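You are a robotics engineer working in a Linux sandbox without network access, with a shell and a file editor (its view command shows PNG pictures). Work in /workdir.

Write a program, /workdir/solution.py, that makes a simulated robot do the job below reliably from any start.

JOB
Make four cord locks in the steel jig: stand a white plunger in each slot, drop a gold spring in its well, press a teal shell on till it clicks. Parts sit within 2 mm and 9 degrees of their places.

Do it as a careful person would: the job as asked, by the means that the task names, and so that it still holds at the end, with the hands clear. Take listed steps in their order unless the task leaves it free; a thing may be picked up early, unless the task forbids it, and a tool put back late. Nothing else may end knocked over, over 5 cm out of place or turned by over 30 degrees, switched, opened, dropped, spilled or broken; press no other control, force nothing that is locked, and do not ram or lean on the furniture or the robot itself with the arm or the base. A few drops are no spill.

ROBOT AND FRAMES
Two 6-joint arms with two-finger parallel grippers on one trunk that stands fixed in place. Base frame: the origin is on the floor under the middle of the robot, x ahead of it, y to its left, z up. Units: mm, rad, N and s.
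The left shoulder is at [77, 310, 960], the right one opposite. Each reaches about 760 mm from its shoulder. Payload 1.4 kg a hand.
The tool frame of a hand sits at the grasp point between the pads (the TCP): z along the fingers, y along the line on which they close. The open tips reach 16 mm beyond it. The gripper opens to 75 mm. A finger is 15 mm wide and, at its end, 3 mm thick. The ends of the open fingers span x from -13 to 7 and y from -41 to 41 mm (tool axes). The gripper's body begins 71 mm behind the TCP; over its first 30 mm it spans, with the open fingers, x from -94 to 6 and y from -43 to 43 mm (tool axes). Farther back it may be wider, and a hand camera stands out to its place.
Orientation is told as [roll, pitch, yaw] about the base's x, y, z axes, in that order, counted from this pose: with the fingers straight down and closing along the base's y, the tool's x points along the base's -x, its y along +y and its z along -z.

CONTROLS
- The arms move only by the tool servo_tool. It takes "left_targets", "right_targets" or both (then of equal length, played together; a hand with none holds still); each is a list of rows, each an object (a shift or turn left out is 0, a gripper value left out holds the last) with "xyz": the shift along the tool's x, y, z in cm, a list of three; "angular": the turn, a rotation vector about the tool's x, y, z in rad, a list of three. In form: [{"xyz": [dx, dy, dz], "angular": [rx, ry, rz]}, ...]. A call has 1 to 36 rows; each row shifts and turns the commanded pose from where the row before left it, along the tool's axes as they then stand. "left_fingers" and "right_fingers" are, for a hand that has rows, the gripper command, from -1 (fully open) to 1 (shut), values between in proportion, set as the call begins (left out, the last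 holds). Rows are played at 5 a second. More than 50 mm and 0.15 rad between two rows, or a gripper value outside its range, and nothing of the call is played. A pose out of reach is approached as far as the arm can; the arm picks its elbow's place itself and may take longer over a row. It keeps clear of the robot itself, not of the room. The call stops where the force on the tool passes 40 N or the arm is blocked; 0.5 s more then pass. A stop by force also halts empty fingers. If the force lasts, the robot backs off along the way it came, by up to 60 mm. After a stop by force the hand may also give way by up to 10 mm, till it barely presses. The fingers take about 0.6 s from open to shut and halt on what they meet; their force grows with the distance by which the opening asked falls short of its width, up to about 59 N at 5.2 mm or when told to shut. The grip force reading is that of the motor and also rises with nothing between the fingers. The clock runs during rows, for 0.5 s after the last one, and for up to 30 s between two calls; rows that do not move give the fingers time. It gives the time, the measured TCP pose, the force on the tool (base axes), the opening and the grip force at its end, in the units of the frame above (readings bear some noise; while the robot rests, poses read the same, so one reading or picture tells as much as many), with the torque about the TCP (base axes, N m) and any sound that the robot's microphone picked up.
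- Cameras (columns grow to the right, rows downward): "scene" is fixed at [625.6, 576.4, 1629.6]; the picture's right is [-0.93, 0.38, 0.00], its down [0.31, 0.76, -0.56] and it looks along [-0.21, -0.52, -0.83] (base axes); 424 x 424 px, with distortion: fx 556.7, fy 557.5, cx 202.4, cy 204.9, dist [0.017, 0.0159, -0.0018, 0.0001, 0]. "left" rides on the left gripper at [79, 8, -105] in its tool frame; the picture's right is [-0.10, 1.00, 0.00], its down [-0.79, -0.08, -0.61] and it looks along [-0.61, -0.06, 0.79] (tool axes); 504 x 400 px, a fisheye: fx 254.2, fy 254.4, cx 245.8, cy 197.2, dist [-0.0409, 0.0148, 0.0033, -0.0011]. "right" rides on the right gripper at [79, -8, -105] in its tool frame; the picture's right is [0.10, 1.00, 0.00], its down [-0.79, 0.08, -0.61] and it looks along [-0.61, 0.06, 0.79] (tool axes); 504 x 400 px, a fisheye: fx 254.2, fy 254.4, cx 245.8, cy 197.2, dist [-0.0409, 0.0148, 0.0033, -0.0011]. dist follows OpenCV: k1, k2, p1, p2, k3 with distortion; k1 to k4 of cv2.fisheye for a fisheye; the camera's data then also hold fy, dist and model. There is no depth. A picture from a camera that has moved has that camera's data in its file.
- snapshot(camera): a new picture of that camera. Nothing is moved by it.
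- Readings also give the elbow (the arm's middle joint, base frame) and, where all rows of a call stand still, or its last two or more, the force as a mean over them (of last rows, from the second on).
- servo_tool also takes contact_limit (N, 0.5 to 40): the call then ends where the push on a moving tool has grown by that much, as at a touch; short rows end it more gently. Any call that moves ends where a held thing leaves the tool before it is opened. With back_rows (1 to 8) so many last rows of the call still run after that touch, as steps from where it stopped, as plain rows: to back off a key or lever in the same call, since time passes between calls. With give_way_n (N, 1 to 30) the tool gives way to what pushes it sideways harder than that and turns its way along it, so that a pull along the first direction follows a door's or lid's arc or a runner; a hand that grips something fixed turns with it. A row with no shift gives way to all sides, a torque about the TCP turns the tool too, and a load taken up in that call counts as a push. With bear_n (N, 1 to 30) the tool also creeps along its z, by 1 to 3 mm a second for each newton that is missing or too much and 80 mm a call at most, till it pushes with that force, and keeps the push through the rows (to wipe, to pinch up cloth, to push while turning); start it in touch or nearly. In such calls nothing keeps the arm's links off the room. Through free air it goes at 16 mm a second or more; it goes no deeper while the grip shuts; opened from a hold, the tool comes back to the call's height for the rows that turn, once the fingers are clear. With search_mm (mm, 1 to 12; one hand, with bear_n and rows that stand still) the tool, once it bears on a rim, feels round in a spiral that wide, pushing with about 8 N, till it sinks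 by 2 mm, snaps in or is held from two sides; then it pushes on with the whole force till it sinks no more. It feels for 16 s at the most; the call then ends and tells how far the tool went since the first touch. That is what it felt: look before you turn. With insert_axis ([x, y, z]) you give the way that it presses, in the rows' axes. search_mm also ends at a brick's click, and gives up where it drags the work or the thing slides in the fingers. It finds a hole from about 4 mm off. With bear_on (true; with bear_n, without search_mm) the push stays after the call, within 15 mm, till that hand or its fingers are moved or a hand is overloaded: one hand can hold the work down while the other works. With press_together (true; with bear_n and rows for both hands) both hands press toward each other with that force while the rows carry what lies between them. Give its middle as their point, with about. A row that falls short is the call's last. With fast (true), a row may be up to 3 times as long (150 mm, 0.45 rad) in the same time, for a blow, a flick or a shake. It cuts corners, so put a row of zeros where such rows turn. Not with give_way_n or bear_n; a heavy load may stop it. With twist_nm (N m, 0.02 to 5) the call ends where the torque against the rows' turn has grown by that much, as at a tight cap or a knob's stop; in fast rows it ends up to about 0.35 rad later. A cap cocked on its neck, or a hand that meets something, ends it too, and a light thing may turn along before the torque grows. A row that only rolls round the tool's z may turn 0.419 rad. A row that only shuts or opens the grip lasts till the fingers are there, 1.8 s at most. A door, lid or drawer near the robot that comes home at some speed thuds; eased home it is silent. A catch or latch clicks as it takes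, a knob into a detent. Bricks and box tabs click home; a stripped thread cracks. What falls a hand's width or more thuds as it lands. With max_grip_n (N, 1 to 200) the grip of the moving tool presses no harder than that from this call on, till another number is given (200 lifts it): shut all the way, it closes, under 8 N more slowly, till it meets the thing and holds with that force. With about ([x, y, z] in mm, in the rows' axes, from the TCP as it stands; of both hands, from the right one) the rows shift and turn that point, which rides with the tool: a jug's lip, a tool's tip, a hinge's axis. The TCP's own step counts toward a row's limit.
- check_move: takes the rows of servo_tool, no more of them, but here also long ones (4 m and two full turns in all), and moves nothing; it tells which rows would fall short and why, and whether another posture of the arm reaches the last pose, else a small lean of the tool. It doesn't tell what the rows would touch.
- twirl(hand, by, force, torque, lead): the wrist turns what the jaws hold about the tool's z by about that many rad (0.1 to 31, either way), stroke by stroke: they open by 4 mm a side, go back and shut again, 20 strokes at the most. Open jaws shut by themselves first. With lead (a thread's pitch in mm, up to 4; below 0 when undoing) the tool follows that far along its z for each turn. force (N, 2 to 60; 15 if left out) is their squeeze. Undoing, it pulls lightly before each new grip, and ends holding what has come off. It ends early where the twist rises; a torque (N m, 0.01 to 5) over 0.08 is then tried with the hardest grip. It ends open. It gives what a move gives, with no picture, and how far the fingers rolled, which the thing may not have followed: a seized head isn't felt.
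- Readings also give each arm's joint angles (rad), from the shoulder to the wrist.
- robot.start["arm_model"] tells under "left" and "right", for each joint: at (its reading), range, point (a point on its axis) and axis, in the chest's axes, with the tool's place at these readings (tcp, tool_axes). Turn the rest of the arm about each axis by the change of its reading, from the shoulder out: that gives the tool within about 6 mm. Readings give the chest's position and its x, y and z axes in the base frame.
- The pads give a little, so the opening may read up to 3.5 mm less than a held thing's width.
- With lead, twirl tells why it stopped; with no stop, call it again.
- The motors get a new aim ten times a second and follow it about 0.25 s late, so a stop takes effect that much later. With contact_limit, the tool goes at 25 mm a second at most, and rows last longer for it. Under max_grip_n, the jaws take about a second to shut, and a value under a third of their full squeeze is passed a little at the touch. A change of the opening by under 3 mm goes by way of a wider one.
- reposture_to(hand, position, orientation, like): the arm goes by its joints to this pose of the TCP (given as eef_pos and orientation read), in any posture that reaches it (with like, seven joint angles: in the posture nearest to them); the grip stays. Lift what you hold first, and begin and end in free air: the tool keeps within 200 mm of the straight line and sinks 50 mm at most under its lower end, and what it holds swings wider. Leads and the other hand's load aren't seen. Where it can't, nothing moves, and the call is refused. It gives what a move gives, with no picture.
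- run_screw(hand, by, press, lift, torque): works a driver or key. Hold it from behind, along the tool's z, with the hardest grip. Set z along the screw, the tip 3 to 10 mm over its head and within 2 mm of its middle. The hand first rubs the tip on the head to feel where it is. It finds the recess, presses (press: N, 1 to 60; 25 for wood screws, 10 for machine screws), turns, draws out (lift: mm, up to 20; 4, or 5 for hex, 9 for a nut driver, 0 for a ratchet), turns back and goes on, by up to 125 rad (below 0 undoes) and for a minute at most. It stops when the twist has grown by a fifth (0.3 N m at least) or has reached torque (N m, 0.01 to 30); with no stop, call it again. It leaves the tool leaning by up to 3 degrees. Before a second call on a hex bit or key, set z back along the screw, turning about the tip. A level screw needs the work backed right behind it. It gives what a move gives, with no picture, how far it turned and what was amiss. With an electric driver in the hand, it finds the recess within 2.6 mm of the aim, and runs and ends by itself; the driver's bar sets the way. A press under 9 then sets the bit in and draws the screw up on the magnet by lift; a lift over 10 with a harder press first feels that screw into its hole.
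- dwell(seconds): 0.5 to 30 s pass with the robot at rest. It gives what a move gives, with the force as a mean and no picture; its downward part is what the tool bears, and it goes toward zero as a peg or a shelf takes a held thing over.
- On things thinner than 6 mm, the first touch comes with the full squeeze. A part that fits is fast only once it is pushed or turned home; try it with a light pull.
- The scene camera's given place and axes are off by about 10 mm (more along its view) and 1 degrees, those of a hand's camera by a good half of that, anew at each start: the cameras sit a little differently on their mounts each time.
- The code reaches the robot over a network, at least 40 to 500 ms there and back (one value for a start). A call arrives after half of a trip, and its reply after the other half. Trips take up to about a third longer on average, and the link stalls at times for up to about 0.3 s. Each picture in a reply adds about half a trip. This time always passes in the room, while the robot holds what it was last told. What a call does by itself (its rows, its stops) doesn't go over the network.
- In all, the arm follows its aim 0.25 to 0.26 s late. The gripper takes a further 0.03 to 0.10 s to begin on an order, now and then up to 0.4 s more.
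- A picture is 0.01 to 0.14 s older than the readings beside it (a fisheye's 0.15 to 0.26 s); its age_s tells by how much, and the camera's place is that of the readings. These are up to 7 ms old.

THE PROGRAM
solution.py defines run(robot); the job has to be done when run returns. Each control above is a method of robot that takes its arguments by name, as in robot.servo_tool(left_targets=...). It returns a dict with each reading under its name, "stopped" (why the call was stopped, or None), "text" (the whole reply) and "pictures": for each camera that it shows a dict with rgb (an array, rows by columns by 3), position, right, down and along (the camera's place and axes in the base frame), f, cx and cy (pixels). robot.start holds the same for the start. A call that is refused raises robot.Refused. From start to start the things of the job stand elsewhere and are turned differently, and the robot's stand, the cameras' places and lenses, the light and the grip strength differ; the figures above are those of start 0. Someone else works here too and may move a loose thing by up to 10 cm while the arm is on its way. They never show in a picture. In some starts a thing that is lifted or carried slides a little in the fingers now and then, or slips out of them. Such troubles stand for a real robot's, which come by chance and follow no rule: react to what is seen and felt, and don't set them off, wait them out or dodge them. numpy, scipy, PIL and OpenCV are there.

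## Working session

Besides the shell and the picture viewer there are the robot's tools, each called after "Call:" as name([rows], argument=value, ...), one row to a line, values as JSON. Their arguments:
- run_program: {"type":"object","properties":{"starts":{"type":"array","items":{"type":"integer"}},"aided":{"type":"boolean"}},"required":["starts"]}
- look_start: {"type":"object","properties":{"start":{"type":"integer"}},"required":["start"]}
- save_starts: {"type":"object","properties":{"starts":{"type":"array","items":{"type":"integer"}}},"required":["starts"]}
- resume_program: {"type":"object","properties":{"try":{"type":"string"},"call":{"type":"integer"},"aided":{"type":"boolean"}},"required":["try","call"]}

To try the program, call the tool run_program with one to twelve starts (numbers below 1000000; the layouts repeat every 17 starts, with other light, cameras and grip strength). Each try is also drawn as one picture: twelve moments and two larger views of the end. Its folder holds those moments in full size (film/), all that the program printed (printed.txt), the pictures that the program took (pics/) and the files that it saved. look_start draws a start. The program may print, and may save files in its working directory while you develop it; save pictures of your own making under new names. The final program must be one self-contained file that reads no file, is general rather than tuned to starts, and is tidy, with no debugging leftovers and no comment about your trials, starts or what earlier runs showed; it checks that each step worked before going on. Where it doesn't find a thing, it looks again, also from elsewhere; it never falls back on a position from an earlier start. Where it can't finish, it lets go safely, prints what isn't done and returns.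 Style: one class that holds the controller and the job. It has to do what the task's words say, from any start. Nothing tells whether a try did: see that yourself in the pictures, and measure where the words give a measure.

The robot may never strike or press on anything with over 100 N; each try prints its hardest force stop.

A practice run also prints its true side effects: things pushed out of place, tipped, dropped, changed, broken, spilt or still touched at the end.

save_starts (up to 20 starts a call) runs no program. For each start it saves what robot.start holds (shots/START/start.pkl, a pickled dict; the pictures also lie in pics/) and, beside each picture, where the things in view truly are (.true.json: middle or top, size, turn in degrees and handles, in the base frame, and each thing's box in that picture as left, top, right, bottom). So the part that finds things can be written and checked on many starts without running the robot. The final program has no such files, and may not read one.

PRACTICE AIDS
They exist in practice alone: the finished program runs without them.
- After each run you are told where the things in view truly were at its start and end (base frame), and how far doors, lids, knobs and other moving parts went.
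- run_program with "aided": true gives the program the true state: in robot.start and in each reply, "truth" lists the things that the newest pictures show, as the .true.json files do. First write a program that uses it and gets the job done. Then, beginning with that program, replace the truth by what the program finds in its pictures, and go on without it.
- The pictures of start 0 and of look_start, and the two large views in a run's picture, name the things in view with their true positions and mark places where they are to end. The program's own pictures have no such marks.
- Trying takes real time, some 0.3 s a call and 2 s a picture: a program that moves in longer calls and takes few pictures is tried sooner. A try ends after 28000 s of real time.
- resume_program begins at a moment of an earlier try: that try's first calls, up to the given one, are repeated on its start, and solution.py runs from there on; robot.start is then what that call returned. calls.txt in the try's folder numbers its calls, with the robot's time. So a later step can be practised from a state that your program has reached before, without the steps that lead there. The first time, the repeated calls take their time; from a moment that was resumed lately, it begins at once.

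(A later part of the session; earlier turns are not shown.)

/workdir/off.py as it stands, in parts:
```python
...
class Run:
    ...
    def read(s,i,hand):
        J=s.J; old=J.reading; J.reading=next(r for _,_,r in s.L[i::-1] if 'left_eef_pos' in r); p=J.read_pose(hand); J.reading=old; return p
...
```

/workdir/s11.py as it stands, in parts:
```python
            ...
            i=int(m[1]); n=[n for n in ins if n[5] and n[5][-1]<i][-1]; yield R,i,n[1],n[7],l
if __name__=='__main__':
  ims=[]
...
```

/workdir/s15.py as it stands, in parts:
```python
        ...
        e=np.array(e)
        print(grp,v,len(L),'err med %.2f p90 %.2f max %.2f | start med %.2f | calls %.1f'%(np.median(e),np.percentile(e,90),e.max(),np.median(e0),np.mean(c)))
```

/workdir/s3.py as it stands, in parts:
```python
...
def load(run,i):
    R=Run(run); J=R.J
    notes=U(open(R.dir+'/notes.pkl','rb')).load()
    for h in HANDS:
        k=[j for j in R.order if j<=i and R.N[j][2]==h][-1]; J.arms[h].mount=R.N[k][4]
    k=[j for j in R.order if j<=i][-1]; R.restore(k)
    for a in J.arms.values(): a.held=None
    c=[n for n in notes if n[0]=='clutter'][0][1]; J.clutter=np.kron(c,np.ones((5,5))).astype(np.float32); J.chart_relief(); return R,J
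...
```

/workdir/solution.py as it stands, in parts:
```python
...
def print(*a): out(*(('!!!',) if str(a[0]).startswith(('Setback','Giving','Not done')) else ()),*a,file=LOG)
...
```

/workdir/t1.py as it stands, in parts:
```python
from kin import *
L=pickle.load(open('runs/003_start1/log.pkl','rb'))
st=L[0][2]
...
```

```bash
cd /workdir; cat src/c_vision.py src/g_plan.py; cat dev.py x6.py x7.py mk.sh build.sh
```

```text
    # ---------------------------------------------------------------- pictures

    def make_view(self, hand, picture):
        read = self.read_pose(hand)
        view = SimpleNamespace(
            hand=hand, image=np.asarray(picture["rgb"], np.float32), read=read, posture=self.posture(hand, read),
            opening=self.reading[hand + "_opening"], focal=np.array([picture["f"], picture["fy"]]),
            centre=np.array([picture["cx"], picture["cy"]]), dist=np.array(picture["dist"]), matched=set(), seen={})
        self.mask_gripper(view)
        return view

    @staticmethod
    def project(view, camera, points):
        """Fisheye pixels of points, for a camera pose in the same frame."""
        local = (points - camera[0]) @ camera[1]
        radius = np.hypot(local[..., 0], local[..., 1]) + 1e-9
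        angle = np.arctan2(radius, local[..., 2])
        angle = angle * np.polyval(np.r_[view.dist[::-1], 1.0], angle ** 2)
        return local[..., :2] * (angle / radius)[..., None] * view.focal + view.centre

    @staticmethod
    def rays(view, camera, pixels):
        plane = (np.asarray(pixels, float) - view.centre) / view.focal
        radius = np.linalg.norm(plane, axis=-1, keepdims=True) + 1e-9
        angle = radius
        for _ in range(6):
            angle = radius / np.polyval(np.r_[view.dist[::-1], 1.0], angle ** 2)
        return np.concatenate([plane / radius * np.sin(angle), np.cos(angle)], -1) @ camera[1].T

    def fill_hull(self, mask, view, camera, points, value=0, margin=0):
        hull = cv2.convexHull(np.round(self.project(view, camera, np.array(points)) * 8).astype(np.int32))
        cv2.fillConvexPoly(mask, hull, value, shift=3)
        if margin:
            cv2.polylines(mask, [hull], True, value, 2 * margin + 1, shift=3)

    def mask_gripper(self, view):
        """Mark the pixels that show the room, not the gripper or the lens's rim."""
        view.free = np.zeros(view.image.shape[:2], np.uint8)
        cv2.circle(view.free, tuple(int(c) for c in view.centre), 262, 1, -1)
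        view.free[[0, 1, -2, -1]] = view.free[:, [0, 1, -2, -1]] = 0
        camera = self.arms[view.hand].mount
        for sign in (-1, 1):
            for levels in ((TIP, -13.0), (-13.0, -55.0)):
                corners = [(x, sign * (view.opening / 2 + y), z) for z in levels for x in (7.0, finger_back(z))
                           for y in (0.0, finger_thickness(z))]
                self.fill_hull(view.free, view, camera, corners, margin=3)
        wide = max(50.0, view.opening / 2 + 26)
        body = [(x, y, z) for x in (8.0, -90.0) for y in np.linspace(-wide, wide, 7) for z in (-54.0, -150.0)]
        self.fill_hull(view.free, view, camera, body, margin=3)
        if held := self.arms[view.hand].held:
            corners = np.mgrid[-0.5:1, -0.5:1, 0:2].reshape(3, -1).T * PARTS[held.name][:3]
            self.fill_hull(view.free, view, camera, held.pose[0] + corners @ held.pose[1].T, margin=3)

    @staticmethod
    def is_free(mask, pixels):
        columns, rows = np.moveaxis(np.round(pixels).astype(int), -1, 0)
        return mask[np.clip(rows, 0, mask.shape[0] - 1), np.clip(columns, 0, mask.shape[1] - 1)] > 0

    def find_edges(self, view, camera, edges, reach):
        """For each edge point, the strongest colour step within reach pixels across the edge."""
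        points, tangents, normals = edges
        pixels = self.project(view, camera, points)
        along = unit(self.project(view, camera, points + 0.1 * tangents) - pixels)
        across = along[:, ::-1] * [1, -1]
        across *= np.sign(((self.project(view, camera, points + 0.1 * normals) - pixels) * across).sum(1))[:, None]
        offsets = np.arange(-reach - 2, reach + 2.01, 0.25)
        line = pixels[:, None] + offsets[:, None] * across[:, None]
        profile = np.mean([sample(view.image, line + a * along[:, None]) for a in (-1.5, -0.5, 0.5, 1.5)], 0)
        slope = 4 * np.linalg.norm(ndimage.gaussian_filter1d(profile, 2.4, axis=1, order=1, mode="nearest"), axis=2)
        peaks = (slope >= np.roll(slope, 1, 1)) & (slope > np.roll(slope, -1, 1)) & (np.abs(offsets) <= reach)
        best = np.argmax(peaks * np.sqrt(slope) * np.exp(-0.5 * (offsets / reach) ** 2), 1)
        rows, index = np.arange(len(best)), np.clip(best, 1, len(offsets) - 2)
        before, peak, after = (slope[rows, index + k] for k in (-1, 0, 1))
        offset = offsets[index] + 0.125 * (before - after) / np.minimum(before - 2 * peak + after, -1e-6)
        return pixels + np.where(best > 0, offset, 0)[:, None] * across, across, np.where(best > 0, peak, 0.0)

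    def calibrate_fingers(self, views):
        """Place a hand's camera relative to its fingertips, from pictures at different openings."""
        arm = self.arms[views[0].hand]
        levels = np.r_[np.arange(12.0, -11, -2), np.arange(-17.0, -48, -4)]
        models = []
        for view in views:
            points, tangents, normals = [], [], []
            for sign in (-1, 1):
                for z in levels:
                    points.append((7.0, sign * (view.opening / 2 + finger_thickness(z)), z))
                    tangents.append((0.0, sign * (finger_thickness(z + 1) - finger_thickness(z)), 1.0))
                    normals.append((0.0, sign, 0.0))
                points += [(5.5, sign * (view.opening / 2 + 0.9), TIP)] * 3
                tangents += [(0.0, 1.0, 0.0)] * 3
                normals += [(1.0, 0.0, 1.0)] * 3
            models.append([np.array(part, float) for part in (points, tangents, normals)])

        def mount(change):
            return turn(change[3:]) @ (arm.mount[0] + change[:3]), turn(change[3:]) @ arm.mount[1]

        steps = np.arange(-15.0, 15.1, 1.0)
        shifts = np.stack(np.meshgrid(steps, steps, steps[::2]), -1).reshape(-1, 3) @ arm.mount[1].T
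        score = -np.linalg.norm(shifts, axis=1) * 0.002
        for view, (points, tangents, _) in zip(views, models):
            along = self.project(view, arm.mount, points + tangents) - self.project(view, arm.mount, points)
            angle = 2 * np.arctan2(along[:, 0], -along[:, 1])
            field = sample(edge_field(view.image, 1.0), self.project(view, arm.mount, points - shifts[:, None]))
            score = score + (field[..., 0] * np.cos(angle) + field[..., 1] * np.sin(angle)).mean(1) / len(views)
        change, prior = np.r_[shifts[np.argmax(score)], 0, 0, 0], np.diag(1 / np.repeat([8.0, 0.008], 3) ** 2)
        for reach in (4, 3, 2, 2):
            marks = [self.find_edges(view, mount(change), model, reach) for view, model in zip(views, models)]
            strength = np.concatenate([np.minimum(mark[2] / 15, 1) ** 2 for mark in marks])

            def misses(value):
                return np.concatenate([((self.project(view, mount(value), model[0]) - mark[0]) * mark[1]).sum(1)
                                       for view, model, mark in zip(views, models, marks)])

            for _ in range(3):
                miss = misses(change)
                slopes = np.stack([(misses(change + h) - miss) / h.sum() for h in np.diag([.01] * 3 + [1e-4] * 3)], 1)
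                weighted = slopes.T * strength / (1 + (miss / (reach / 4)) ** 2) ** 2 / 0.5 ** 2
                change = change - np.linalg.solve(weighted @ slopes + prior, weighted @ miss + prior @ change)
        if np.mean((np.abs(misses(change)) < 0.8) & (strength > 0.1)) < 0.55:
            return False
        arm.mount = mount(change)
        for view in views:
            self.mask_gripper(view)
        return True

    # ---------------------------------------------------------------- planning

    def yaw(self, name):
        return self.state[FIXTURE_STATE[name]][2]

    def pose_of(self, part):
        """A part's middle and axes; one in a pocket goes with its holder."""
        if part.pocket is None:
            return trial_pose(part.trial)
        return trial_pose(self.standing_trial(part.name, part.name, part.pocket, -PARTS[part.name][3]))

    def strain(self, hand, pose, opening):
        """How awkward a true pose is; infinite where it is out of reach or a known thing is in the way."""
        if self.solve(hand, pose)[1] < -0.45 or self.overlap(pose, opening) > 1:
            return np.inf
        read, points = self.read_for(hand, pose), pose[0] + gripper_shape(opening) @ pose[1].T
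        (angles, margin), heights = self.solve(hand, read), points[:, 2] - self.state[TABLE_STATE]
        margin = min(margin, self.solve(hand, raised(read, 30.0))[1])
        if margin < 0 or np.any((points + read[0] - pose[0])[:, 0] < np.where(heights < TRUNK.step, TRUNK.low, TRUNK.high)):
            return np.inf
        cluttered = np.any(self.charted(self.clutter, points) > heights + 1)
        return 2 * max(0.0, 0.1 - margin) + 2 * max(0.0, ELBOW.good - angles[2]) ** 2 + 0.02 * abs(angles[5]) + 10 * cluttered

    def stance(self, name, hand, endwise, tilt, slot):
        """The cost and the heading, told from the jig's yaw, of the best way to hold a part in a slot."""
        point, opening = self.seat("jig", slot, RELEASE[name] + GRIP_HEIGHT[name]), PARTS[name][not endwise] + 4
        turns = np.arange(8) * np.pi / 4 if name == "spring" else np.array([0.0, np.pi]) + endwise * np.pi / 2
        return min((self.strain(hand, grip_pose(point, self.yaw("jig") + angle, tilt), opening), angle) for angle in turns)

    def grips(self, name, pose, leeways=LEEWAYS[:1]):
        """The ways to take a part with this pose, each with its cost and the tilt that would stand the part upright."""
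        (centre, axes), height, grips = pose, PARTS[name][2], []
        level = centre[2] + extent(name, axes[2]) - height + GRIP_HEIGHT[name]
        sides = [turn(angle * UP)[:, 1] for angle in np.arange(0, 2 * np.pi, np.pi / (4 if name == "spring" else 2))]
        for closing, (room, shift), tilt in product(sides + [UP, -UP], leeways, TILTS):
            if abs(axes[2] @ closing) > 0.4:
                continue
            heading, span = heading_of(axes @ closing) - np.pi / 2, PARTS[name][np.argmax(np.abs(closing))]
            ahead, own = turn(heading * UP)[:, 0], axes
            if name == "spring" and ahead @ axes[:, 2] < -0.7:  # either end may be its head
                own = axes * [1, -1, -1]
            lean = 0.0 if closing[2] else np.arctan2(ahead @ own[:, 2], own[2, 2])
            tool = grip_pose(np.r_[(centre + (10 - height / 2) * own[:, 2] + shift * ahead)[:2], level], heading, tilt)
            lift = self.overlap(tool, span + room)
            tool = raised(tool, lift)
            edge = np.linspace([-6, 0, TIP], [7, 0, TIP], 14) @ tool[1].T + tool[0] - centre
            edge = edge[edge[:, 2] < edge[:, 2].min() + 1.5]
            if lift > 0.5 and edge[:, 2].min() > -1.2 or np.abs(edge @ ahead).min() > 0.6 * extent(name, ahead @ axes) + 0.3:
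                continue
            endwise = name != "spring" and abs(closing[0]) > 0.9
            cost = 2 * (tilt - TILT.easy) ** 2 + 0.3 * endwise + abs(closing[2]) + 0.1 * (leeways[0][0] - room + abs(shift))
            grips += [SimpleNamespace(
                hand=hand, endwise=endwise, tilt=tilt, upright=tilt + lean, span=span, opening=span + room, low=lift > 0.5,
                direct=axes[2, 2] > 0.9999 and tilt >= TILT.easy and not shift,
                hold=relative((centre, own), tool), pose=relative(tool, pose),
                cost=cost + self.strain(hand, tool, span + room) + self.random.uniform(0, 0.3 * self.setbacks))
                for hand in HANDS]
        return [grip for grip in grips if grip.cost < np.inf]

    def erecting(self, name, pose):
        """The cost of gripping a lying part so that it can be stood upright, even if it lies a little askew."""
        heads = [pose[1][:, 2], -pose[1][:, 2]][:1 + (name == "spring")]
        return min(max(self.strain(hand, grip_pose(np.r_[pose[0][:2], self.state[TABLE_STATE] + 7.5], heading_of(head) + skew,
                                                   TILT.least), PARTS[name][0] + 11) for skew in (-0.12, 0.12))
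                   for hand in HANDS for head in heads)

    def detour(self, name, grips, onward):
        """The cost, the grip and the tool's pose of a good way to set a part on the table, for gripping it anew.

        The part is stood upright where that can be done; else it is laid so that the next grip can do so.
        """
        spots, found = self.free_spots(), []
        ways = [(grip, tilt, (tool_axes(0.0, tilt) @ grip.hold[1])[2, 2]) for grip in grips
                for tilt in {grip.tilt, np.clip(grip.upright, TILT.least, TILT.most)}]
        for some, rate in (([way for way in ways if way[2] > 0.995], onward),
                           ([way for way in ways if abs(way[2]) < 0.5], partial(self.erecting, name))):
            costs, rated = np.array([grip.cost + 3 * min(abs(up), 1 - up) for grip, _, up in some]), 0
            for attempt in range(3000 if some and len(spots) else 0):
                index = np.argmin(costs + self.random.exponential(0.3 + attempt / 500, len(costs)) * 10)
                (grip, tilt, _), spot = some[index], self.random.choice(spots)
                tool_turn = tool_axes(self.random.uniform(-np.pi, np.pi), tilt)
                offset, axes = compose((0.0, tool_turn), grip.hold)
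                centre = spot + extent(name, axes[2]) * UP
                tool = raised((centre - offset, tool_turn), min(5.0, self.overlap((centre - offset, tool_turn), grip.opening)))
                cost = costs[index] + self.strain(grip.hand, tool, grip.opening)
                rated += cost < np.inf
                if cost < np.inf and (cost := cost + rate((centre, axes))) < np.inf:
                    found.append((cost, grip, tool))
                if len(found) >= 12 or rated >= 250:
                    break
            if found:
                break
        return min(found, key=lambda way: way[0], default=(np.inf, None, None))

    def plan(self, parts, slots):
        """The part to take next and its grip; then its slot and the heading there, or else a pose on the table.

        Parts are paired with slots so that the remaining pairs stay feasible. A stray part comes first.
        """
        name, stance = parts[0].name, cache(partial(self.stance, parts[0].name))

        def direct(grips, slot):
            ways = [(grip, *stance(grip.hand, grip.endwise, grip.tilt, slot)) for grip in grips if grip.direct]
            return min(((grip.cost + cost, grip, angle) for grip, cost, angle in ways),
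                       key=lambda way: way[0], default=(np.inf, None, None))

        def onward(pose):
            return direct(self.grips(name, (pose[0], turn(heading_of(pose[1][:, 0]) * UP))), slot)[0]

        self.chart_relief()
        grips = [self.grips(name, self.pose_of(part), LEEWAYS if part.pocket is None else LEEWAYS[:1])
                 for part in parts[:len(slots)]]
        ways = [{slot: direct(some, slot) for slot in slots} for some in grips]
        order = min(permutations(slots, len(ways)),
                    key=lambda order: sum(min(way[slot][0], 3.0) ** 2 for way, slot in zip(ways, order)))
        hardest = np.argsort([-way[slot][0] for way, slot in zip(ways, order)])
        for index in [0] if parts[0].pocket is None else hardest:
            cost, grip, angle = ways[index][slot := order[index]]
            if cost > REGRIP and (other := self.detour(name, grips[index], onward))[0] + REGRIP < cost:
                return parts[index], other[1], None, other[2]
            if cost < np.inf:
                return parts[index], grip, slot, angle
        raise Impasse(f"no way is found to bring a {name} to the jig")


import pickle, time, traceback, copy
np.set_printoptions(suppress=True, linewidth=220, precision=2)
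NM={'plunger':'white plunger','spring':'gold spring','shell':'teal shell'}
LOG=open('dev.txt','w',buffering=1); out=print
def print(*a): out(*(('!!!',) if str(a[0]).startswith(('Setback','Giving','Not done')) else ()),*a,file=LOG)
class Rec:
    def __init__(s, robot):
        s.r = robot; s.start = robot.start; s.Refused = robot.Refused; s.log = [('start', {}, robot.start)]; s.truth = robot.start.get('truth'); s.fix = {}
        s.things = {}; s.note(robot.start)
    def note(s, r):
        if r.get('truth'):
            s.truth = r['truth']
            for t in s.truth:
                if t['name'] not in NM.values() and t['name'] != 'cord lock shell':
                    o = s.fix.get(t['name'])
                    if o and np.linalg.norm(np.subtract(o['centre'], t['centre'])) > 4: print('!!! MOVED', t['name'], o['centre'], o['yaw'], t['centre'], t['yaw'])
                    s.fix[t['name']] = t
    def __getattr__(s, name):
        def f(**k):
            r = getattr(s.r, name)(**k); q = dict(r); q['pictures'] = {c: {a: b for a, b in p.items() if a != 'rgb'} for c, p in (r.get('pictures') or {}).items()}
            s.log.append((name, k, q)); s.note(r)
            if name != 'snapshot':
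                h = k.get('hand') or ('left' if 'left_targets' in k else 'right')
                print('   ', len(s.log) - 1, h[0], 't', r['time_s'], r[h + '_eef_pos'], 'F', r[h + '_contact_force'], 'op', r[h + '_opening'], r[h + '_grip_force'], r['stopped'] or '', r.get('heard') or '')
            return r
        return f
    def near(s, p, d=15):
        return [(t['name'][-6:], t['centre'], t['yaw'], t['tilt']) for t in s.truth or [] if t['name'] in NM.values() and np.linalg.norm(np.array(t['centre'])[:2] - p[:2]) < d]
class Dev(CordLockJob):
    def make_view(s, *a):
        v = CordLockJob.make_view(s, *a); v.n = len(s.robot.log) - 1; return v
    def world(s, fx, pose):
        F = s.robot.fix.get('steel jig' if fx == 'jig' else fx + ' holder')
        if not F: return None
        y = np.radians(F['yaw']); y += np.pi * np.round((s.yaw(fx) - y) / np.pi)
        return compose((np.r_[F['centre'][:2], 740 + FIXTURES[fx][2]], turn(y * UP)), relative(pose, s.fixture_pose(fx)))
    def measure(s, v, target=None):
        t0 = time.process_time(); CordLockJob.measure(s, v, target); hand = v.hand; a = s.arms[hand]; tool = s.true_pose(hand, v.read); msg = ''
        if a.held and target in s.found:
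            nm = a.held.name; c = compose(compose(tool, a.held.pose), (np.array([0, 0, PARTS[nm][2] / 2]), np.eye(3))); w = s.world(target, c)
            T = [t for t in s.robot.truth or [] if t['name'] == NM[nm]]
            msg = f'foot {relative(compose(tool, a.held.pose), s.fixture_pose(target))[0]}'
            if w and T:
                t = min(T, key=lambda t: np.linalg.norm(w[0] - t['centre'])); e = w[0] - t['centre']; hd = unit((tool[1] @ [-1, 0, 0]) * [1, 1, 0])
                msg += f" ERR {nm} {np.array([e @ hd, e @ np.cross(UP, hd), e[2]])} true {t['centre']} {t['yaw']} {t['tilt']}"
        elif target == 'jig': msg = str(s.robot.near(tool[0], 20))
        print('  look', v.n, hand[0], target, ' '.join(f"{n[:3]}{'' if n in v.matched else '!'}:" + ','.join(f'{a:.2f}/{b:.1f}' for a, b in m) for n, m in v.seen.items()), f'{time.process_time()-t0:.1f}s', msg)
        s.notes.append(('look', v.n, hand, s.state.copy(), a.mount, a.command, s.spread.copy(), copy.deepcopy((s.stages, s.stock, a.held, s.found))))
        return v
    def plan(s, parts, slots):
        t0 = time.process_time(); part, g, slot, goal = p = CordLockJob.plan(s, parts, slots)
        print('PLAN', part.name, part.pocket, f'{g.hand} end={g.endwise} tilt={g.tilt} up={g.upright:.2f} op={g.opening} low={g.low} cost={g.cost:.2f}', 'slot', slot, goal if slot is not None else (goal[0], np.arctan2(-goal[1][1, 0], -goal[1][0, 0]).round(2)), f'{time.process_time()-t0:.1f}s'); return p
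    def truth_near(s, name, p, d=40):
        T = {tuple(t['centre']): (t['centre'], t['yaw'], t['tilt']) for _, _, r in s.robot.log[-9:] for t in r.get('truth') or [] if t['name'] == NM[name]}
        return sorted([t for t in T.values() if np.linalg.norm(np.subtract(t[0], p)[:2]) < d], key=lambda t: np.linalg.norm(np.subtract(t[0], p)))[:2]
    def show(s, name, t):
        if t is None: return 'None'
        fx = s.nearest_fixture(t[:3]); w = s.world(fx, trial_pose(t)) or trial_pose(t)
        return f"{w[0].round(1)} ang {np.degrees((t[3:] + np.pi) % (2 * np.pi) - np.pi).round()} tilt {np.degrees(np.arccos(np.clip(w[1][2, 2], -1, 1))):.0f} TRUE {s.truth_near(name, w[0])}"
    def inspect(s, name, slots, place, radius):
        n = len(s.robot.log); t0 = time.process_time(); sc, t = CordLockJob.inspect(s, name, slots, place, radius)
        ids = [i for i in range(n, len(s.robot.log)) if s.robot.log[i][0] == 'snapshot']; s.notes.append(('inspect', name, slots, place, radius, ids, sc, t))
        print('!!! INSPECT', name, place.round(), radius, ids, f'score {sc:.2f}', s.show(name, t), f'{time.process_time()-t0:.0f}s'); return sc, t
    def settle(s, name, t):
        t = CordLockJob.settle(s, name, t); print('!!! SETTLE', s.show(name, t)); return t
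    def adopt(s, *a):
        ok = CordLockJob.adopt(s, *a)
        if ok: print('!!! ADOPTED', s.stages, s.stock)
        return ok
    def tamp(s, *a):
        ok = CordLockJob.tamp(s, *a); print('!!! TAMP', ok); return ok
    def refine(s, sights, name, trials, free, *a):
        sc, t = CordLockJob.refine(s, sights, name, trials, free, *a)
        if free[0] == 0.8:
            other = [CordLockJob.refine(s, sights, name, s.standing_trial(name, 'jig', k, SEATED[name])[None], free)[0] for k in range(4) if s.stages[k] == list(PARTS).index(name) and np.linalg.norm(s.seat('jig', k)[:2] - t[:2]) > 20][:1]
            print('SEEN', name, sights[0].view.n, f'{sc:.2f}', np.round(other, 2), s.show(name, t))
        elif free[0] == 3.0: print('!!! FOLLOW', sights[0].view.n, sights[0].view.matched, f'{sc:.2f}', (t - trials[0])[:2], s.show(name, t))
        return sc, t
    def chart_clutter(s):
        CordLockJob.chart_clutter(s); s.notes.append(('clutter', s.clutter[::5, ::5].copy(), s.state.copy()))
def run(robot):
    r = Rec(robot); J = Dev(r); J.notes = []
    try: go(J, r)
    except Exception: print(traceback.format_exc())
    finally:
        print('END stages', J.stages, 'calls', len(r.log)); out('END stages', J.stages, 'calls', len(r.log))
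        pickle.dump(r.log, open('log.pkl', 'wb')); pickle.dump(J.notes, open('notes.pkl', 'wb'))
def go(J,r):
    rng=np.random.default_rng(int(abs(r.start['left_eef_pos'][0])*10)); fit=J.fit_part
    todo={n:list(rng.permutation(['holder','table','jig','table'])[:DROPS]) for n in PARTS}; count={n:0 for n in PARTS}
    def fit_part(h,slot,ang):
        held=J.arms[h].held; name=held.name; done=sum(st>list(PARTS).index(name) for st in J.stages)
        if not todo[name] or done<count[name]: return fit(h,slot,ang)
        what=todo[name].pop(); count[name]=done+1
        if what=='holder': J.shift(h,rng.uniform(10,45)*UP,step=15)
        else:
            A=tool_axes(J.yaw('jig')+ang,held.tilt); P=J.seat('jig',slot,ENTRY[name]+rng.uniform(12,45))-A@held.pose[0]
            if what=='table': P=0.5*(P+J.true_pose(h)[0])+np.r_[rng.uniform(-30,30,2),0]; P[2]=rng.uniform(825,850)
            J.travel(h,(P,A)); J.go(h,(P,A))
        J.stray=J.foot(h); J.arms[h].held=None; print('!!! DROP',what,name,J.stray,len(r.log))
        J.shift(h,np.r_[rng.normal(0,2,2),8],opening=J.reading[h+'_opening']+14,rest=5)
        raise Setback('dropped')
    J.fit_part=fit_part; J.run()
DROPS=2
def go(J,r): J.run()
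cd /workdir; sh build.sh; cat job.py dev.py $1 > solution.py; python3 -c "import ast;ast.parse(open('solution.py').read())"; python3 -m pyflakes job.py 2>/dev/null
cd /workdir; cat src/[a-y]_*.py > job.py
```

```bash
cd /workdir; ls runs | tail -20; ls -la runs/020*; tail -5 runs/020_start1/dev.txt; cat runs/020_start1/printed.txt | tail
```

```text
017_start44
017_start47
017_start49
017_start55
018_start47
019_start51
019_start52
019_start53
019_start54
019_start57
019_start61
019_start64
019_start65
019_start66
019_start72
020_start1
020_start2
020_start3
020_start4
020_start5
runs/020_start1:
total 4196
drwxr-xr-x  4 agent agent    4096 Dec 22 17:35 .
drwxr-xr-x 68 agent agent    4096 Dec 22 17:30 ..
-rw-r--r--  1 agent agent    6676 Jan  1  1970 calls.txt
-rw-r--r--  1 agent agent   22025 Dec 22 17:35 dev.txt
drwxr-xr-x  2 agent agent    4096 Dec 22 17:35 film
-rw-r--r--  1 agent agent 1045096 Jan  1  1970 film.png
-rw-r--r--  1 agent agent 3088470 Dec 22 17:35 log.pkl
-rw-r--r--  1 agent agent       5 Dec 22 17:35 notes.pkl
drwxr-xr-x  2 agent agent    4096 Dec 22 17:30 pics
-rw-r--r--  1 agent agent      34 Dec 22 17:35 printed.txt
-rw-r--r--  1 agent agent   93869 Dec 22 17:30 solution.py

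runs/020_start2:
total 4272
drwxr-xr-x  4 agent agent    4096 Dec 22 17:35 .
drwxr-xr-x 68 agent agent    4096 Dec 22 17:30 ..
-rw-r--r--  1 agent agent    6913 Jan  1  1970 calls.txt
-rw-r--r--  1 agent agent   22766 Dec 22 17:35 dev.txt
drwxr-xr-x  2 agent agent    4096 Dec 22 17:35 film
-rw-r--r--  1 agent agent 1085801 Jan  1  1970 film.png
-rw-r--r--  1 agent agent 3127775 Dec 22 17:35 log.pkl
-rw-r--r--  1 agent agent       5 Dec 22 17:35 notes.pkl
drwxr-xr-x  2 agent agent    4096 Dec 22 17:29 pics
-rw-r--r--  1 agent agent      34 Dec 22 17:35 printed.txt
-rw-r--r--  1 agent agent   93869 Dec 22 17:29 solution.py

runs/020_start3:
total 4204
drwxr-xr-x  4 agent agent    4096 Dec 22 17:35 .
drwxr-xr-x 68 agent agent    4096 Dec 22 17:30 ..
-rw-r--r--  1 agent agent    6594 Jan  1  1970 calls.txt
-rw-r--r--  1 agent agent   21744 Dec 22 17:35 dev.txt
drwxr-xr-x  2 agent agent    4096 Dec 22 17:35 film
-rw-r--r--  1 agent agent 1071753 Jan  1  1970 film.png
-rw-r--r--  1 agent agent 3072942 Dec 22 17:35 log.pkl
-rw-r--r--  1 agent agent       5 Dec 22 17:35 notes.pkl
drwxr-xr-x  2 agent agent    4096 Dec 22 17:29 pics
-rw-r--r--  1 agent agent      34 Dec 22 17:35 printed.txt
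-rw-r--r--  1 agent agent   93869 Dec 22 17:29 solution.py

runs/020_start4:
total 4324
drwxr-xr-x  4 agent agent    4096 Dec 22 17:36 .
drwxr-xr-x 68 agent agent    4096 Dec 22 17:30 ..
-rw-r--r--  1 agent agent    6919 Jan  1  1970 calls.txt
-rw-r--r--  1 agent agent   22777 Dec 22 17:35 dev.txt
drwxr-xr-x  2 agent agent    4096 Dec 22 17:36 film
-rw-r--r--  1 agent agent 1131589 Jan  1  1970 film.png
-rw-r--r--  1 agent agent 3133690 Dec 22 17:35 log.pkl
-rw-r--r--  1 agent agent       5 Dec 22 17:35 notes.pkl
drwxr-xr-x  2 agent agent    4096 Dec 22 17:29 pics
-rw-r--r--  1 agent agent      34 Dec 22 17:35 printed.txt
-rw-r--r--  1 agent agent   93869 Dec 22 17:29 solution.py

runs/020_start5:
total 4160
drwxr-xr-x  4 agent agent    4096 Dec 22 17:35 .
drwxr-xr-x 68 agent agent    4096 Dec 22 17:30 ..
-rw-r--r--  1 agent agent    6911 Jan  1  1970 calls.txt
-rw-r--r--  1 agent agent   22764 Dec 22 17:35 dev.txt
drwxr-xr-x  2 agent agent    4096 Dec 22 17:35 film
-rw-r--r--  1 agent agent 1038274 Jan  1  1970 film.png
-rw-r--r--  1 agent agent 3061027 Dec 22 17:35 log.pkl
-rw-r--r--  1 agent agent       5 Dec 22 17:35 notes.pkl
drwxr-xr-x  2 agent agent    4096 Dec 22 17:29 pics
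-rw-r--r--  1 agent agent      34 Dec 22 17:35 printed.txt
-rw-r--r--  1 agent agent   93869 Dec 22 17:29 solution.py
  File "solution.py", line 959, in go
    raise Setback(f"a pose is out of the {hand} arm's reach")
<run_path>.Setback: a pose is out of the right arm's reach

END stages [0, 0, 0, 0] calls 300
END stages [0, 0, 0, 0] calls 300
```

```bash
cd /workdir; cat > s16.py <<'E'
import pickle,glob,numpy as np,os,sys
R=[]
os.makedirs('/tmp/rp',exist_ok=True)
for d in sorted(glob.glob('/workdir/runs/020_start*')):
    log=pickle.load(open(d+'/log.pkl','rb'))
    src=open(d+'/solution.py').read().replace("res=[]","res=RES")
    os.chdir('/tmp/rp'); g={'RES':R,'__name__':'x'}; exec(src,g)
    class Rb:
        start=log[0][2]; Refused=ValueError; i=0
        def servo_tool(s,**k):
            s.i+=1; return log[s.i][2]
    r=g['Rec'](Rb()); J=g['Dev'](r); J.notes=[]
    try: g['go'](J,r)
    except Exception as e: print(e)
pickle.dump(R,open('/workdir/r20.pkl','wb'))
print(len(R))
for grp,ks in (('near',(0,1)),('far',(2,))):
    for v in 'ABCDEF':
        L=[r for r in R if r[1]==v and r[0] in ks]
        e=[];c=[];e0=[]
        for k,var,n,tr in L:
            z=tr[:,2]; i=np.argmax(z<0) if (z<0).any() else len(z)-1
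            if i==0: p=tr[0]
            else:
                w=z[i-1]/(z[i-1]-z[i]+1e-9); w=np.clip(w,0,1); p=tr[i-1]+(tr[i]-tr[i-1])*w
            e.append(np.linalg.norm(p[:2])); c.append(n); e0.append(np.linalg.norm(tr[0,:2]))
        e=np.array(e)
        if len(e): print(grp,v,len(L),'err med %.2f p90 %.2f max %.2f | start med %.2f | calls %.1f'%(np.median(e),np.percentile(e,90),e.max(),np.median(e0),np.mean(c)))
E
python3 s16.py
```

```text
a pose is out of the right arm's reach
a pose is out of the right arm's reach
a pose is out of the right arm's reach
a pose is out of the right arm's reach
a pose is out of the right arm's reach
180
near A 20 err med 0.64 p90 1.20 max 1.73 | start med 0.27 | calls 6.5
near B 20 err med 0.58 p90 1.05 max 1.73 | start med 0.35 | calls 5.2
near C 20 err med 0.39 p90 0.85 max 1.05 | start med 0.59 | calls 8.1
near D 20 err med 0.37 p90 0.64 max 0.96 | start med 0.61 | calls 7.8
near E 20 err med 0.43 p90 0.69 max 0.81 | start med 0.69 | calls 5.5
near F 20 err med 0.28 p90 0.57 max 0.66 | start med 0.79 | calls 5.4
far A 10 err med 0.58 p90 0.96 max 1.05 | start med 0.33 | calls 6.5
far B 10 err med 0.49 p90 0.82 max 0.87 | start med 0.35 | calls 4.8
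far C 10 err med 0.38 p90 0.79 max 0.94 | start med 0.78 | calls 7.8
far D 10 err med 0.66 p90 0.96 max 0.97 | start med 0.53 | calls 8.0
far E 10 err med 0.38 p90 0.54 max 0.81 | start med 0.55 | calls 5.6
far F 10 err med 0.32 p90 0.46 max 0.70 | start med 0.53 | calls 5.3
```

```bash
cd /workdir; grep -n 'PLAN' runs/019_start57/dev.txt | head -20; awk '/^PLAN spring/{c++} c==1' runs/019_start51/dev.txt | cut -c1-190 | head -60
```

```text
23:PLAN plunger 2 left end=False tilt=0.26 up=0.26 op=17.0 low=False cost=0.04 slot None (array([401.53, 151.82, 764.91]), np.float64(-2.27)) 2.9s
72:PLAN plunger None right end=False tilt=0.44 up=0.44 op=17.0 low=False cost=0.15 slot 2 0.0 1.1s
122:PLAN plunger 1 right end=False tilt=0.84 up=0.84 op=17.0 low=False cost=1.01 slot 3 0.0 0.5s
169:PLAN plunger 0 left end=False tilt=0.84 up=0.84 op=17.0 low=False cost=0.92 slot 1 0.0 0.3s
215:PLAN plunger 3 left end=False tilt=0.61 up=0.61 op=17.0 low=False cost=0.41 slot 0 0.0 0.2s
293:PLAN plunger None left end=False tilt=0.61 up=0.61 op=17.0 low=False cost=0.48 slot 0 0.0 0.6s
346:PLAN spring 3 right end=False tilt=0.61 up=0.61 op=15.0 low=False cost=0.41 slot 3 0.0 1.5s
418:PLAN spring None right end=False tilt=0.35 up=0.35 op=15.0 low=False cost=0.09 slot 1 0.0 2.1s
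456:PLAN spring 2 right end=False tilt=0.68 up=0.68 op=15.0 low=False cost=0.53 slot 3 0.0 1.0s
497:PLAN spring 0 right end=False tilt=0.44 up=0.44 op=15.0 low=False cost=0.15 slot 2 0.0 1.0s
545:PLAN spring 1 right end=False tilt=0.17 up=0.17 op=15.0 low=False cost=0.01 slot 0 0.7853981633974483 0.5s
583:PLAN shell 1 right end=False tilt=0.61 up=0.61 op=22.0 low=False cost=0.62 slot 3 0.0 0.6s
632:PLAN shell 2 right end=True tilt=0.44 up=0.44 op=46.0 low=False cost=0.45 slot 1 1.5707963267948966 0.4s
676:PLAN shell 0 right end=True tilt=0.35 up=0.35 op=46.0 low=False cost=0.37 slot 0 1.5707963267948966 0.3s
726:PLAN shell 3 right end=False tilt=0.44 up=0.44 op=22.0 low=False cost=0.17 slot 2 0.0 0.1s
PLAN spring 3 left end=False tilt=0.84 up=0.84 op=15.0 low=False cost=0.90 slot 2 3.9269908169872414 0.7s
    645 l t 762.5 [591.0, -56.6, 817.9] F [0.9, 0.4, -1.2] op 33.9 0.1  
    646 l t 763.9 [582.5, -50.8, 862.3] F [3.5, -2.8, -0.5] op 33.9 0.0  
    647 l t 767.0 [557.4, 181.8, 860.3] F [2.1, -1.5, -0.4] op 14.9 0.1  
  look 648 l spring spr:0.98/2.3 jig:0.90/1.6 0.1s 
    649 l t 769.2 [557.6, 182.8, 789.8] F [-1.1, -0.3, 1.6] op 14.9 0.1  
  look 650 l spring spr:0.98/1.3 plu:0.99/1.1 jig:0.94/0.9 0.1s 
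    651 l t 770.8 [558.0, 182.0, 777.5] F [-1.8, -0.2, 1.2] op 14.9 0.1  
    652 l t 771.9 [558.6, 182.3, 767.7] F [-2.3, 0.5, 0.8] op 14.9 0.0  
  look 653 l spring spr:0.98/1.3 plu:0.90/0.8 jig:0.95/0.6 0.1s 
    654 l t 773.3 [559.0, 182.7, 767.7] F [0.1, -1.1, 0.7] op 5.7 0.1  
    655 l t 775.0 [560.1, 181.6, 768.7] F [-2.2, -0.1, 1.5] op 2.7 59.1  
  look 656 l spring spr:0.98/1.4 plu:0.89/0.9 jig:0.95/0.6 0.1s 
    657 l t 777.0 [560.3, 182.0, 781.2] F [1.0, -0.2, -1.3] op 2.7 59.2  
  look 658 l spring spr:0.98/1.4 plu:0.92/0.5 jig:0.95/0.8 0.1s foot [54.62  0.23  6.36] ERR spring [-1.41  0.46  0.36] true [564.0, 180.0, 772.0] 86.0 1
    659 l t 778.4 [560.7, 182.5, 805.1] F [0.4, 0.9, -2.4] op 2.7 58.4  
    660 l t 779.9 [562.5, 181.3, 860.0] F [0.5, 0.3, -1.9] op 2.7 59.1  
    661 l t 783.0 [576.9, -87.7, 868.8] F [-3.2, 1.7, -0.4] op 2.7 59.3  
  look 662 l jig jig:0.79/1.4,0.79/1.4,0.79/1.4,0.79/1.4,0.79/1.4,0.85/0.9 she:0.97/1.4 0.4s foot [33.96 12.19 87.98] ERR spring [ 0.64  1.49 -0.42] true [579.0, -95.0, 857.0] 43.0 0
    663 l t 785.5 [589.2, -97.7, 816.2] F [-3.6, 2.2, -0.2] op 2.7 58.8  
  look 664 l jig jig:0.94/1.1 she:0.99/1.5 0.1s foot [25.09  0.07 34.57] ERR spring [ 0.93  0.92 -0.83] true [591.0, -104.0, 804.0] 43.0 1
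    665 l t 787.1 [589.6, -99.8, 807.4] F [-0.5, 1.3, 1.0] op 2.7 58.5  
    666 l t 788.1 [589.3, -100.4, 797.5] F [-0.1, 0.2, 1.7] op 2.7 59.3  
    667 l t 789.0 [589.2, -100.3, 797.4] F [-0.5, -0.1, 0.0] op 2.7 59.1  
    668 l t 789.9 [589.0, -98.9, 795.9] F [1.0, -1.0, -0.4] op 2.7 59.3  
    669 l t 790.8 [588.5, -100.0, 796.1] F [0.8, 0.3, -0.7] op 2.7 59.0  
    670 l t 791.6 [589.1, -99.0, 796.2] F [-0.4, 0.6, -0.3] op 2.7 58.5  
    671 l t 792.5 [591.0, -100.7, 800.6] F [-1.3, 2.0, 0.3] op 2.7 58.4  
    672 l t 793.4 [588.9, -99.4, 796.5] F [2.3, -1.7, 0.1] op 2.7 59.5  
  look 673 l jig jig:0.96/1.6 she:0.98/1.1 plu!:0.34/0.0,0.34/0.0 0.2s foot [23.24  0.57 14.28] ERR spring [ 0.35  0.6  -0.12] true [591.0, -106.0, 783.0] 42.0 1
    674 l t 794.7 [588.3, -98.4, 795.2] F [3.8, -2.0, -0.3] op 2.7 59.0  
    675 l t 795.5 [590.7, -100.8, 801.4] F [0.1, -0.4, -0.2] op 2.7 59.4  
    676 l t 796.4 [587.5, -98.2, 796.2] F [4.8, -3.6, -1.1] op 2.7 58.9  
    677 l t 797.2 [591.3, -101.0, 803.0] F [-3.7, 2.3, 0.6] op 2.7 59.0  
    678 l t 798.1 [588.4, -99.3, 796.3] F [3.5, -2.3, -0.5] op 2.7 59.4  
    679 l t 799.0 [590.9, -99.7, 800.0] F [-2.1, 1.5, 0.6] op 2.7 58.9  
  look 680 l jig jig:0.91/3.9 she:0.99/1.0 plu!:0.09/0.3,0.09/0.3 0.2s foot [21.37 -0.74 18.51] ERR spring [ 0.36  0.81 -0.89] true [592.0, -108.0, 788.0] 42.0 0
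    681 l t 800.4 [588.5, -97.4, 795.4] F [6.4, -3.4, -0.9] op 2.7 58.9  
    682 l t 801.3 [592.2, -99.6, 801.8] F [-4.0, 2.1, 0.8] op 2.7 59.0  
    683 l t 802.1 [588.8, -97.3, 795.2] F [4.6, -3.5, -1.1] op 2.7 58.9  
    684 l t 803.0 [590.8, -98.8, 798.9] F [-1.8, 1.7, -0.5] op 2.7 58.9  
    685 l t 803.9 [589.4, -97.3, 796.2] F [3.2, -2.3, -0.9] op 2.7 59.4  
    686 l t 804.7 [591.5, -99.2, 800.8] F [-2.8, 1.6, -0.1] op 2.7 59.2  
  look 687 l jig jig:0.94/2.0 she:0.99/0.9 plu!:0.09/0.1,0.09/0.1 0.2s foot [21.46 -0.88 19.51] ERR spring [ 0.37  0.97 -0.89] true [592.0, -108.0, 789.0] 42.0 0
    688 l t 806.0 [590.9, -99.2, 800.3] F [-0.4, 0.5, 1.2] op 2.7 59.1  
    689 l t 806.9 [590.6, -98.8, 796.9] F [2.1, -0.5, 0.3] op 2.7 59.1  
    690 l t 807.8 [590.1, -97.8, 793.7] F [-6.2, 3.6, 1.8] op 2.7 59.1  
    691 l t 808.6 [590.1, -98.1, 792.4] F [-3.8, 3.2, 0.6] op 2.7 59.3  
    692 l t 809.5 [590.8, -97.9, 790.0] F [-1.5, 2.1, 0.8] op 2.7 59.4  
    693 l t 810.3 [590.1, -97.2, 787.5] F [0.7, -0.4, 1.2] op 2.7 59.5  
    694 l t 811.2 [590.0, -97.5, 787.1] F [-2.7, 2.7, 0.2] op 2.7 59.3  
  look 695 l jig jig:0.95/1.1 she:0.97/1.3 plu!:0.09/0.2,0.09/0.2 0.2s foot [22.91  0.49  5.64] ERR spring [ 1.27  1.15 -0.76] true [590.0, -106.0, 775.0] 42.0 1
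    696 l t 813.1 [592.0, -99.3, 789.2] F [-0.5, 0.7, 1.1] op 11.7 0.1  
    697 l t 814.9 [589.9, -98.3, 806.9] F [7.4, -4.0, -0.8] op 11.7 0.1  
  look 698 l jig jig:0.96/2.7 she:0.99/0.9 0.1s []
SEEN spring 698 0.54 [0.04] [ 593.4 -106.8  773. ] ang [87.  0. -2.] tilt 2 TRUE [([592.0, -106.0, 771.0], 44.0, 0), ([590.0, -106.0, 775.0], 42.0, 1)]
```

```bash
cd /workdir; cat src/e_search.py; cat s2.py
```

```text
    # ---------------------------------------------------------------- finding the fixtures

    def search(self, view, name, anywhere):
        """Likely values of a fixture's x, y, yaw and the table's height, the best first."""
        length, width, height, seats = FIXTURES[name]
        eye = (camera := self.camera_at(view.hand, view.posture, self.state))[0]
        level, known = self.state[TABLE_STATE] + height, self.state[FIXTURE_STATE[name]]
        middle, span, cell = (eye[:2], SIGHT, 2.0) if anywhere else (known[:2], 150.0, 1.0)
        steps = np.arange(-span, span + 1, cell)
        ground = np.stack(np.broadcast_arrays(middle[0] + steps, middle[1] + steps[:, None], level), -1)
        pixels = self.project(view, camera, ground)
        shown = self.is_free(view.free, pixels) & (np.linalg.norm(ground - eye, axis=-1) < SIGHT)
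        flat = sample(view.image, pixels)
        field = edge_field(flat, 0.8) * shown[..., None]
        busy = cv2.blur(np.linalg.norm(field, axis=-1), (int(10 / cell),) * 2)
        plain = (np.ptp(flat, axis=-1) < 0.4 * flat.max(-1) + 8) & shown
        sides, ends = outline(length, width, step=length / 12), outline(length, width, step=width / 8)
        points, normals = (np.vstack([sides[k][sides[2][:, 0] == 0], ends[k][ends[2][:, 0] != 0]]) for k in (0, 2))
        marks = np.vstack([points[:, :2], seats, 0.5 * np.add(seats[:-1], seats[1:])]) @ [1, 1j]
        facing, count = (normals[:, :2] @ [1, 1j]) ** 2, len(points)

        def scores(trials, blur):
            layers = np.dstack([cv2.GaussianBlur(field, (0, 0), blur / cell) * (1 + blur / 3), busy, shown])
            spin = np.exp(1j * trials[:, 2:3])
            spots = (trials[:, :1] + 1j * trials[:, 1:2] + marks * spin * trials[:, 3:] + span * (1 + 1j)) / cell
            values = sample(layers.astype(np.float32), np.stack([spots.real, spots.imag], -1))
            edge = ((values[:, :count, 0] - 1j * values[:, :count, 1]) * facing * spin ** 2).real
            texture = values[:, count:count + 4, 2].mean(1) - values[:, count + 4:, 2].mean(1)
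            return np.minimum(edge, 0.8).sum(1) / (values[:, :count, 3].sum(1) + 0.2 * count) + 0.4 * texture

        random, guesses = np.random.default_rng(0), []
        if anywhere:
            inside = (cv2.blur(np.float32(plain), (13, 13)) > 0.6) & (cv2.blur(busy, (25, 25)) > 0.1)
            centres = (ground[..., :2] - middle)[::2, ::2][inside[::2, ::2]]
            batches = [np.c_[centres, np.tile([yaw, 1.0], (len(centres), 1))] for yaw in np.arange(0, np.pi, 0.07)]
        else:
            batches = [random.normal([0, 0, known[2], 1], [10, 10, 0.05, 0.025], (4000, 4))]
        if not len(batches[0]):
            return []
        trials, score = np.vstack(batches), np.concatenate([scores(batch, 3.0) for batch in batches])
        for _ in range(4):
            best = trials[np.argmax(score)]
            score[np.linalg.norm(trials[:, :2] - best[:2], axis=1) < (25 if anywhere else 5)] = -1
            for blur in (2.5, 1.8, 1.2, 0.8):
                nearby = random.normal(best, blur * np.array([1, 1, 0.012, 0.012]), (600, 4))
                value = scores(nearby, blur)
                best = nearby[np.argsort(value)[-5:]].mean(0)
            centre = eye + (np.r_[middle + best[:2], level] - eye) / best[3]
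            guesses.append((value.max(), np.r_[centre[:2], best[2], centre[2] - height]))
        return [guess for value, guess in sorted(guesses, key=lambda item: -item[0]) if value > (0.6 if anywhere else 0.4)]

    def stocked(self, view, name, index, state):
        """Whether a holder's pocket shows its part; None where the pocket is not in view."""
        length, width, height, depth = PARTS[name]
        seat, camera = np.r_[FIXTURES[name][3][index], 0.0], self.camera_on(view, name, state)
        body = np.mgrid[-0.35:0.36:0.1, -0.3:0.31:0.3, 0.5:1.01:0.25].reshape(3, -1).T * [length, width, height - depth]
        pixels = self.project(view, camera, seat + body)
        if not self.is_free(view.free, pixels).all():
            return None
        plate = sample(view.image, self.project(view, camera, seat + outline(length + 12, width + 16)[0]))
        return np.mean(part_colour(name, sample(view.image, pixels), np.median(plate, 0))) > 0.15

    def discover(self, view, name):
        """Look for a fixture all over a picture."""
        index = FIXTURE_STATE[name]
        for guess in self.search(view, name, anywhere=True):
            before = self.state.copy(), self.spread.copy()
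            state = self.state.copy()
            state[np.r_[index, TABLE_STATE]] = guess
            if name != "jig":
                stock = [self.stocked(view, name, pocket, state) for pocket in self.stock[name]]
                if stock.count(True) < 0.6 * len(stock):
                    continue
            self.spread[index] = self.spread[:, index] = 0
            self.state[index] = guess[:3]
            if name in self.found:
                self.state[index[2]] += np.pi * np.round((before[0][index[2]] - guess[2]) / np.pi)
            self.loosen(name, 40.0, 0.3)
            if self.accept(self.fit(view, name, np.r_[self.state[index], guess[3]]), 0.7):
                self.found.add(name)
                return True
            self.state, self.spread = before
        return False

    def track(self, view, name, needed):
        """Measure a known fixture where it is expected; the first in a picture is also sought close by."""
        fits = [self.fit(view, name)]
        if not view.matched and fits[0][0] < 0.85:
            fits += [self.fit(view, name, guess) for guess in self.search(view, name, anywhere=False)]
        if self.accept(max(fits, key=lambda fit: fit[0]), needed):
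            view.matched.add(name)

    def measure(self, view, target=None):
        """Measure the known fixtures in a picture, and seek the others. For the target, a poorer match will do."""
        self.drift(view)
        shown = {name: self.visible_edges(view, name, self.camera_on(view, name, self.state)).nearness.sum()
                 for name in self.found}
        names = sorted((name for name in shown if shown[name] > (4 if name == target else 16)),
                       key=lambda name: (name != target, -shown[name]))
        for name in names:
            self.track(view, name, 0.8)
        for name in names:
            if name not in view.matched and (view.matched or name == target):
                self.track(view, name, 0.8 if name != target else 0.5 if view.matched else 0.6)
        view.matched |= {name for name in FIXTURES if name not in self.found and self.discover(view, name)}
        view.state = self.state.copy()
        return view

    def snap(self, hand):
        return self.make_view(hand, self.robot.snapshot(camera=hand)["pictures"][hand])

    def look(self, hand, target=None):
        return self.measure(self.snap(hand), target)

import sys,glob,re
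for d in sorted(sum([glob.glob(f'runs/{a}*') for a in sys.argv[1:]],[])):
    cur=None;out=[]
    for l in open(d+'/dev.txt'):
        if l.startswith('PLAN'): cur=[' '.join(l.split()[1:6]),[]]; out.append(cur)
        m=re.search(r'look (\d+) . jig .*foot \[(.*?)\] ERR \w+ \[(.*?)\]',l)
        if m and cur: cur[1].append((int(m[1]),[round(float(x),1) for x in m[3].split()]))
    for a,e in out:
        if len(e)>2: print(d[5:],a,len(e),e[2])
```

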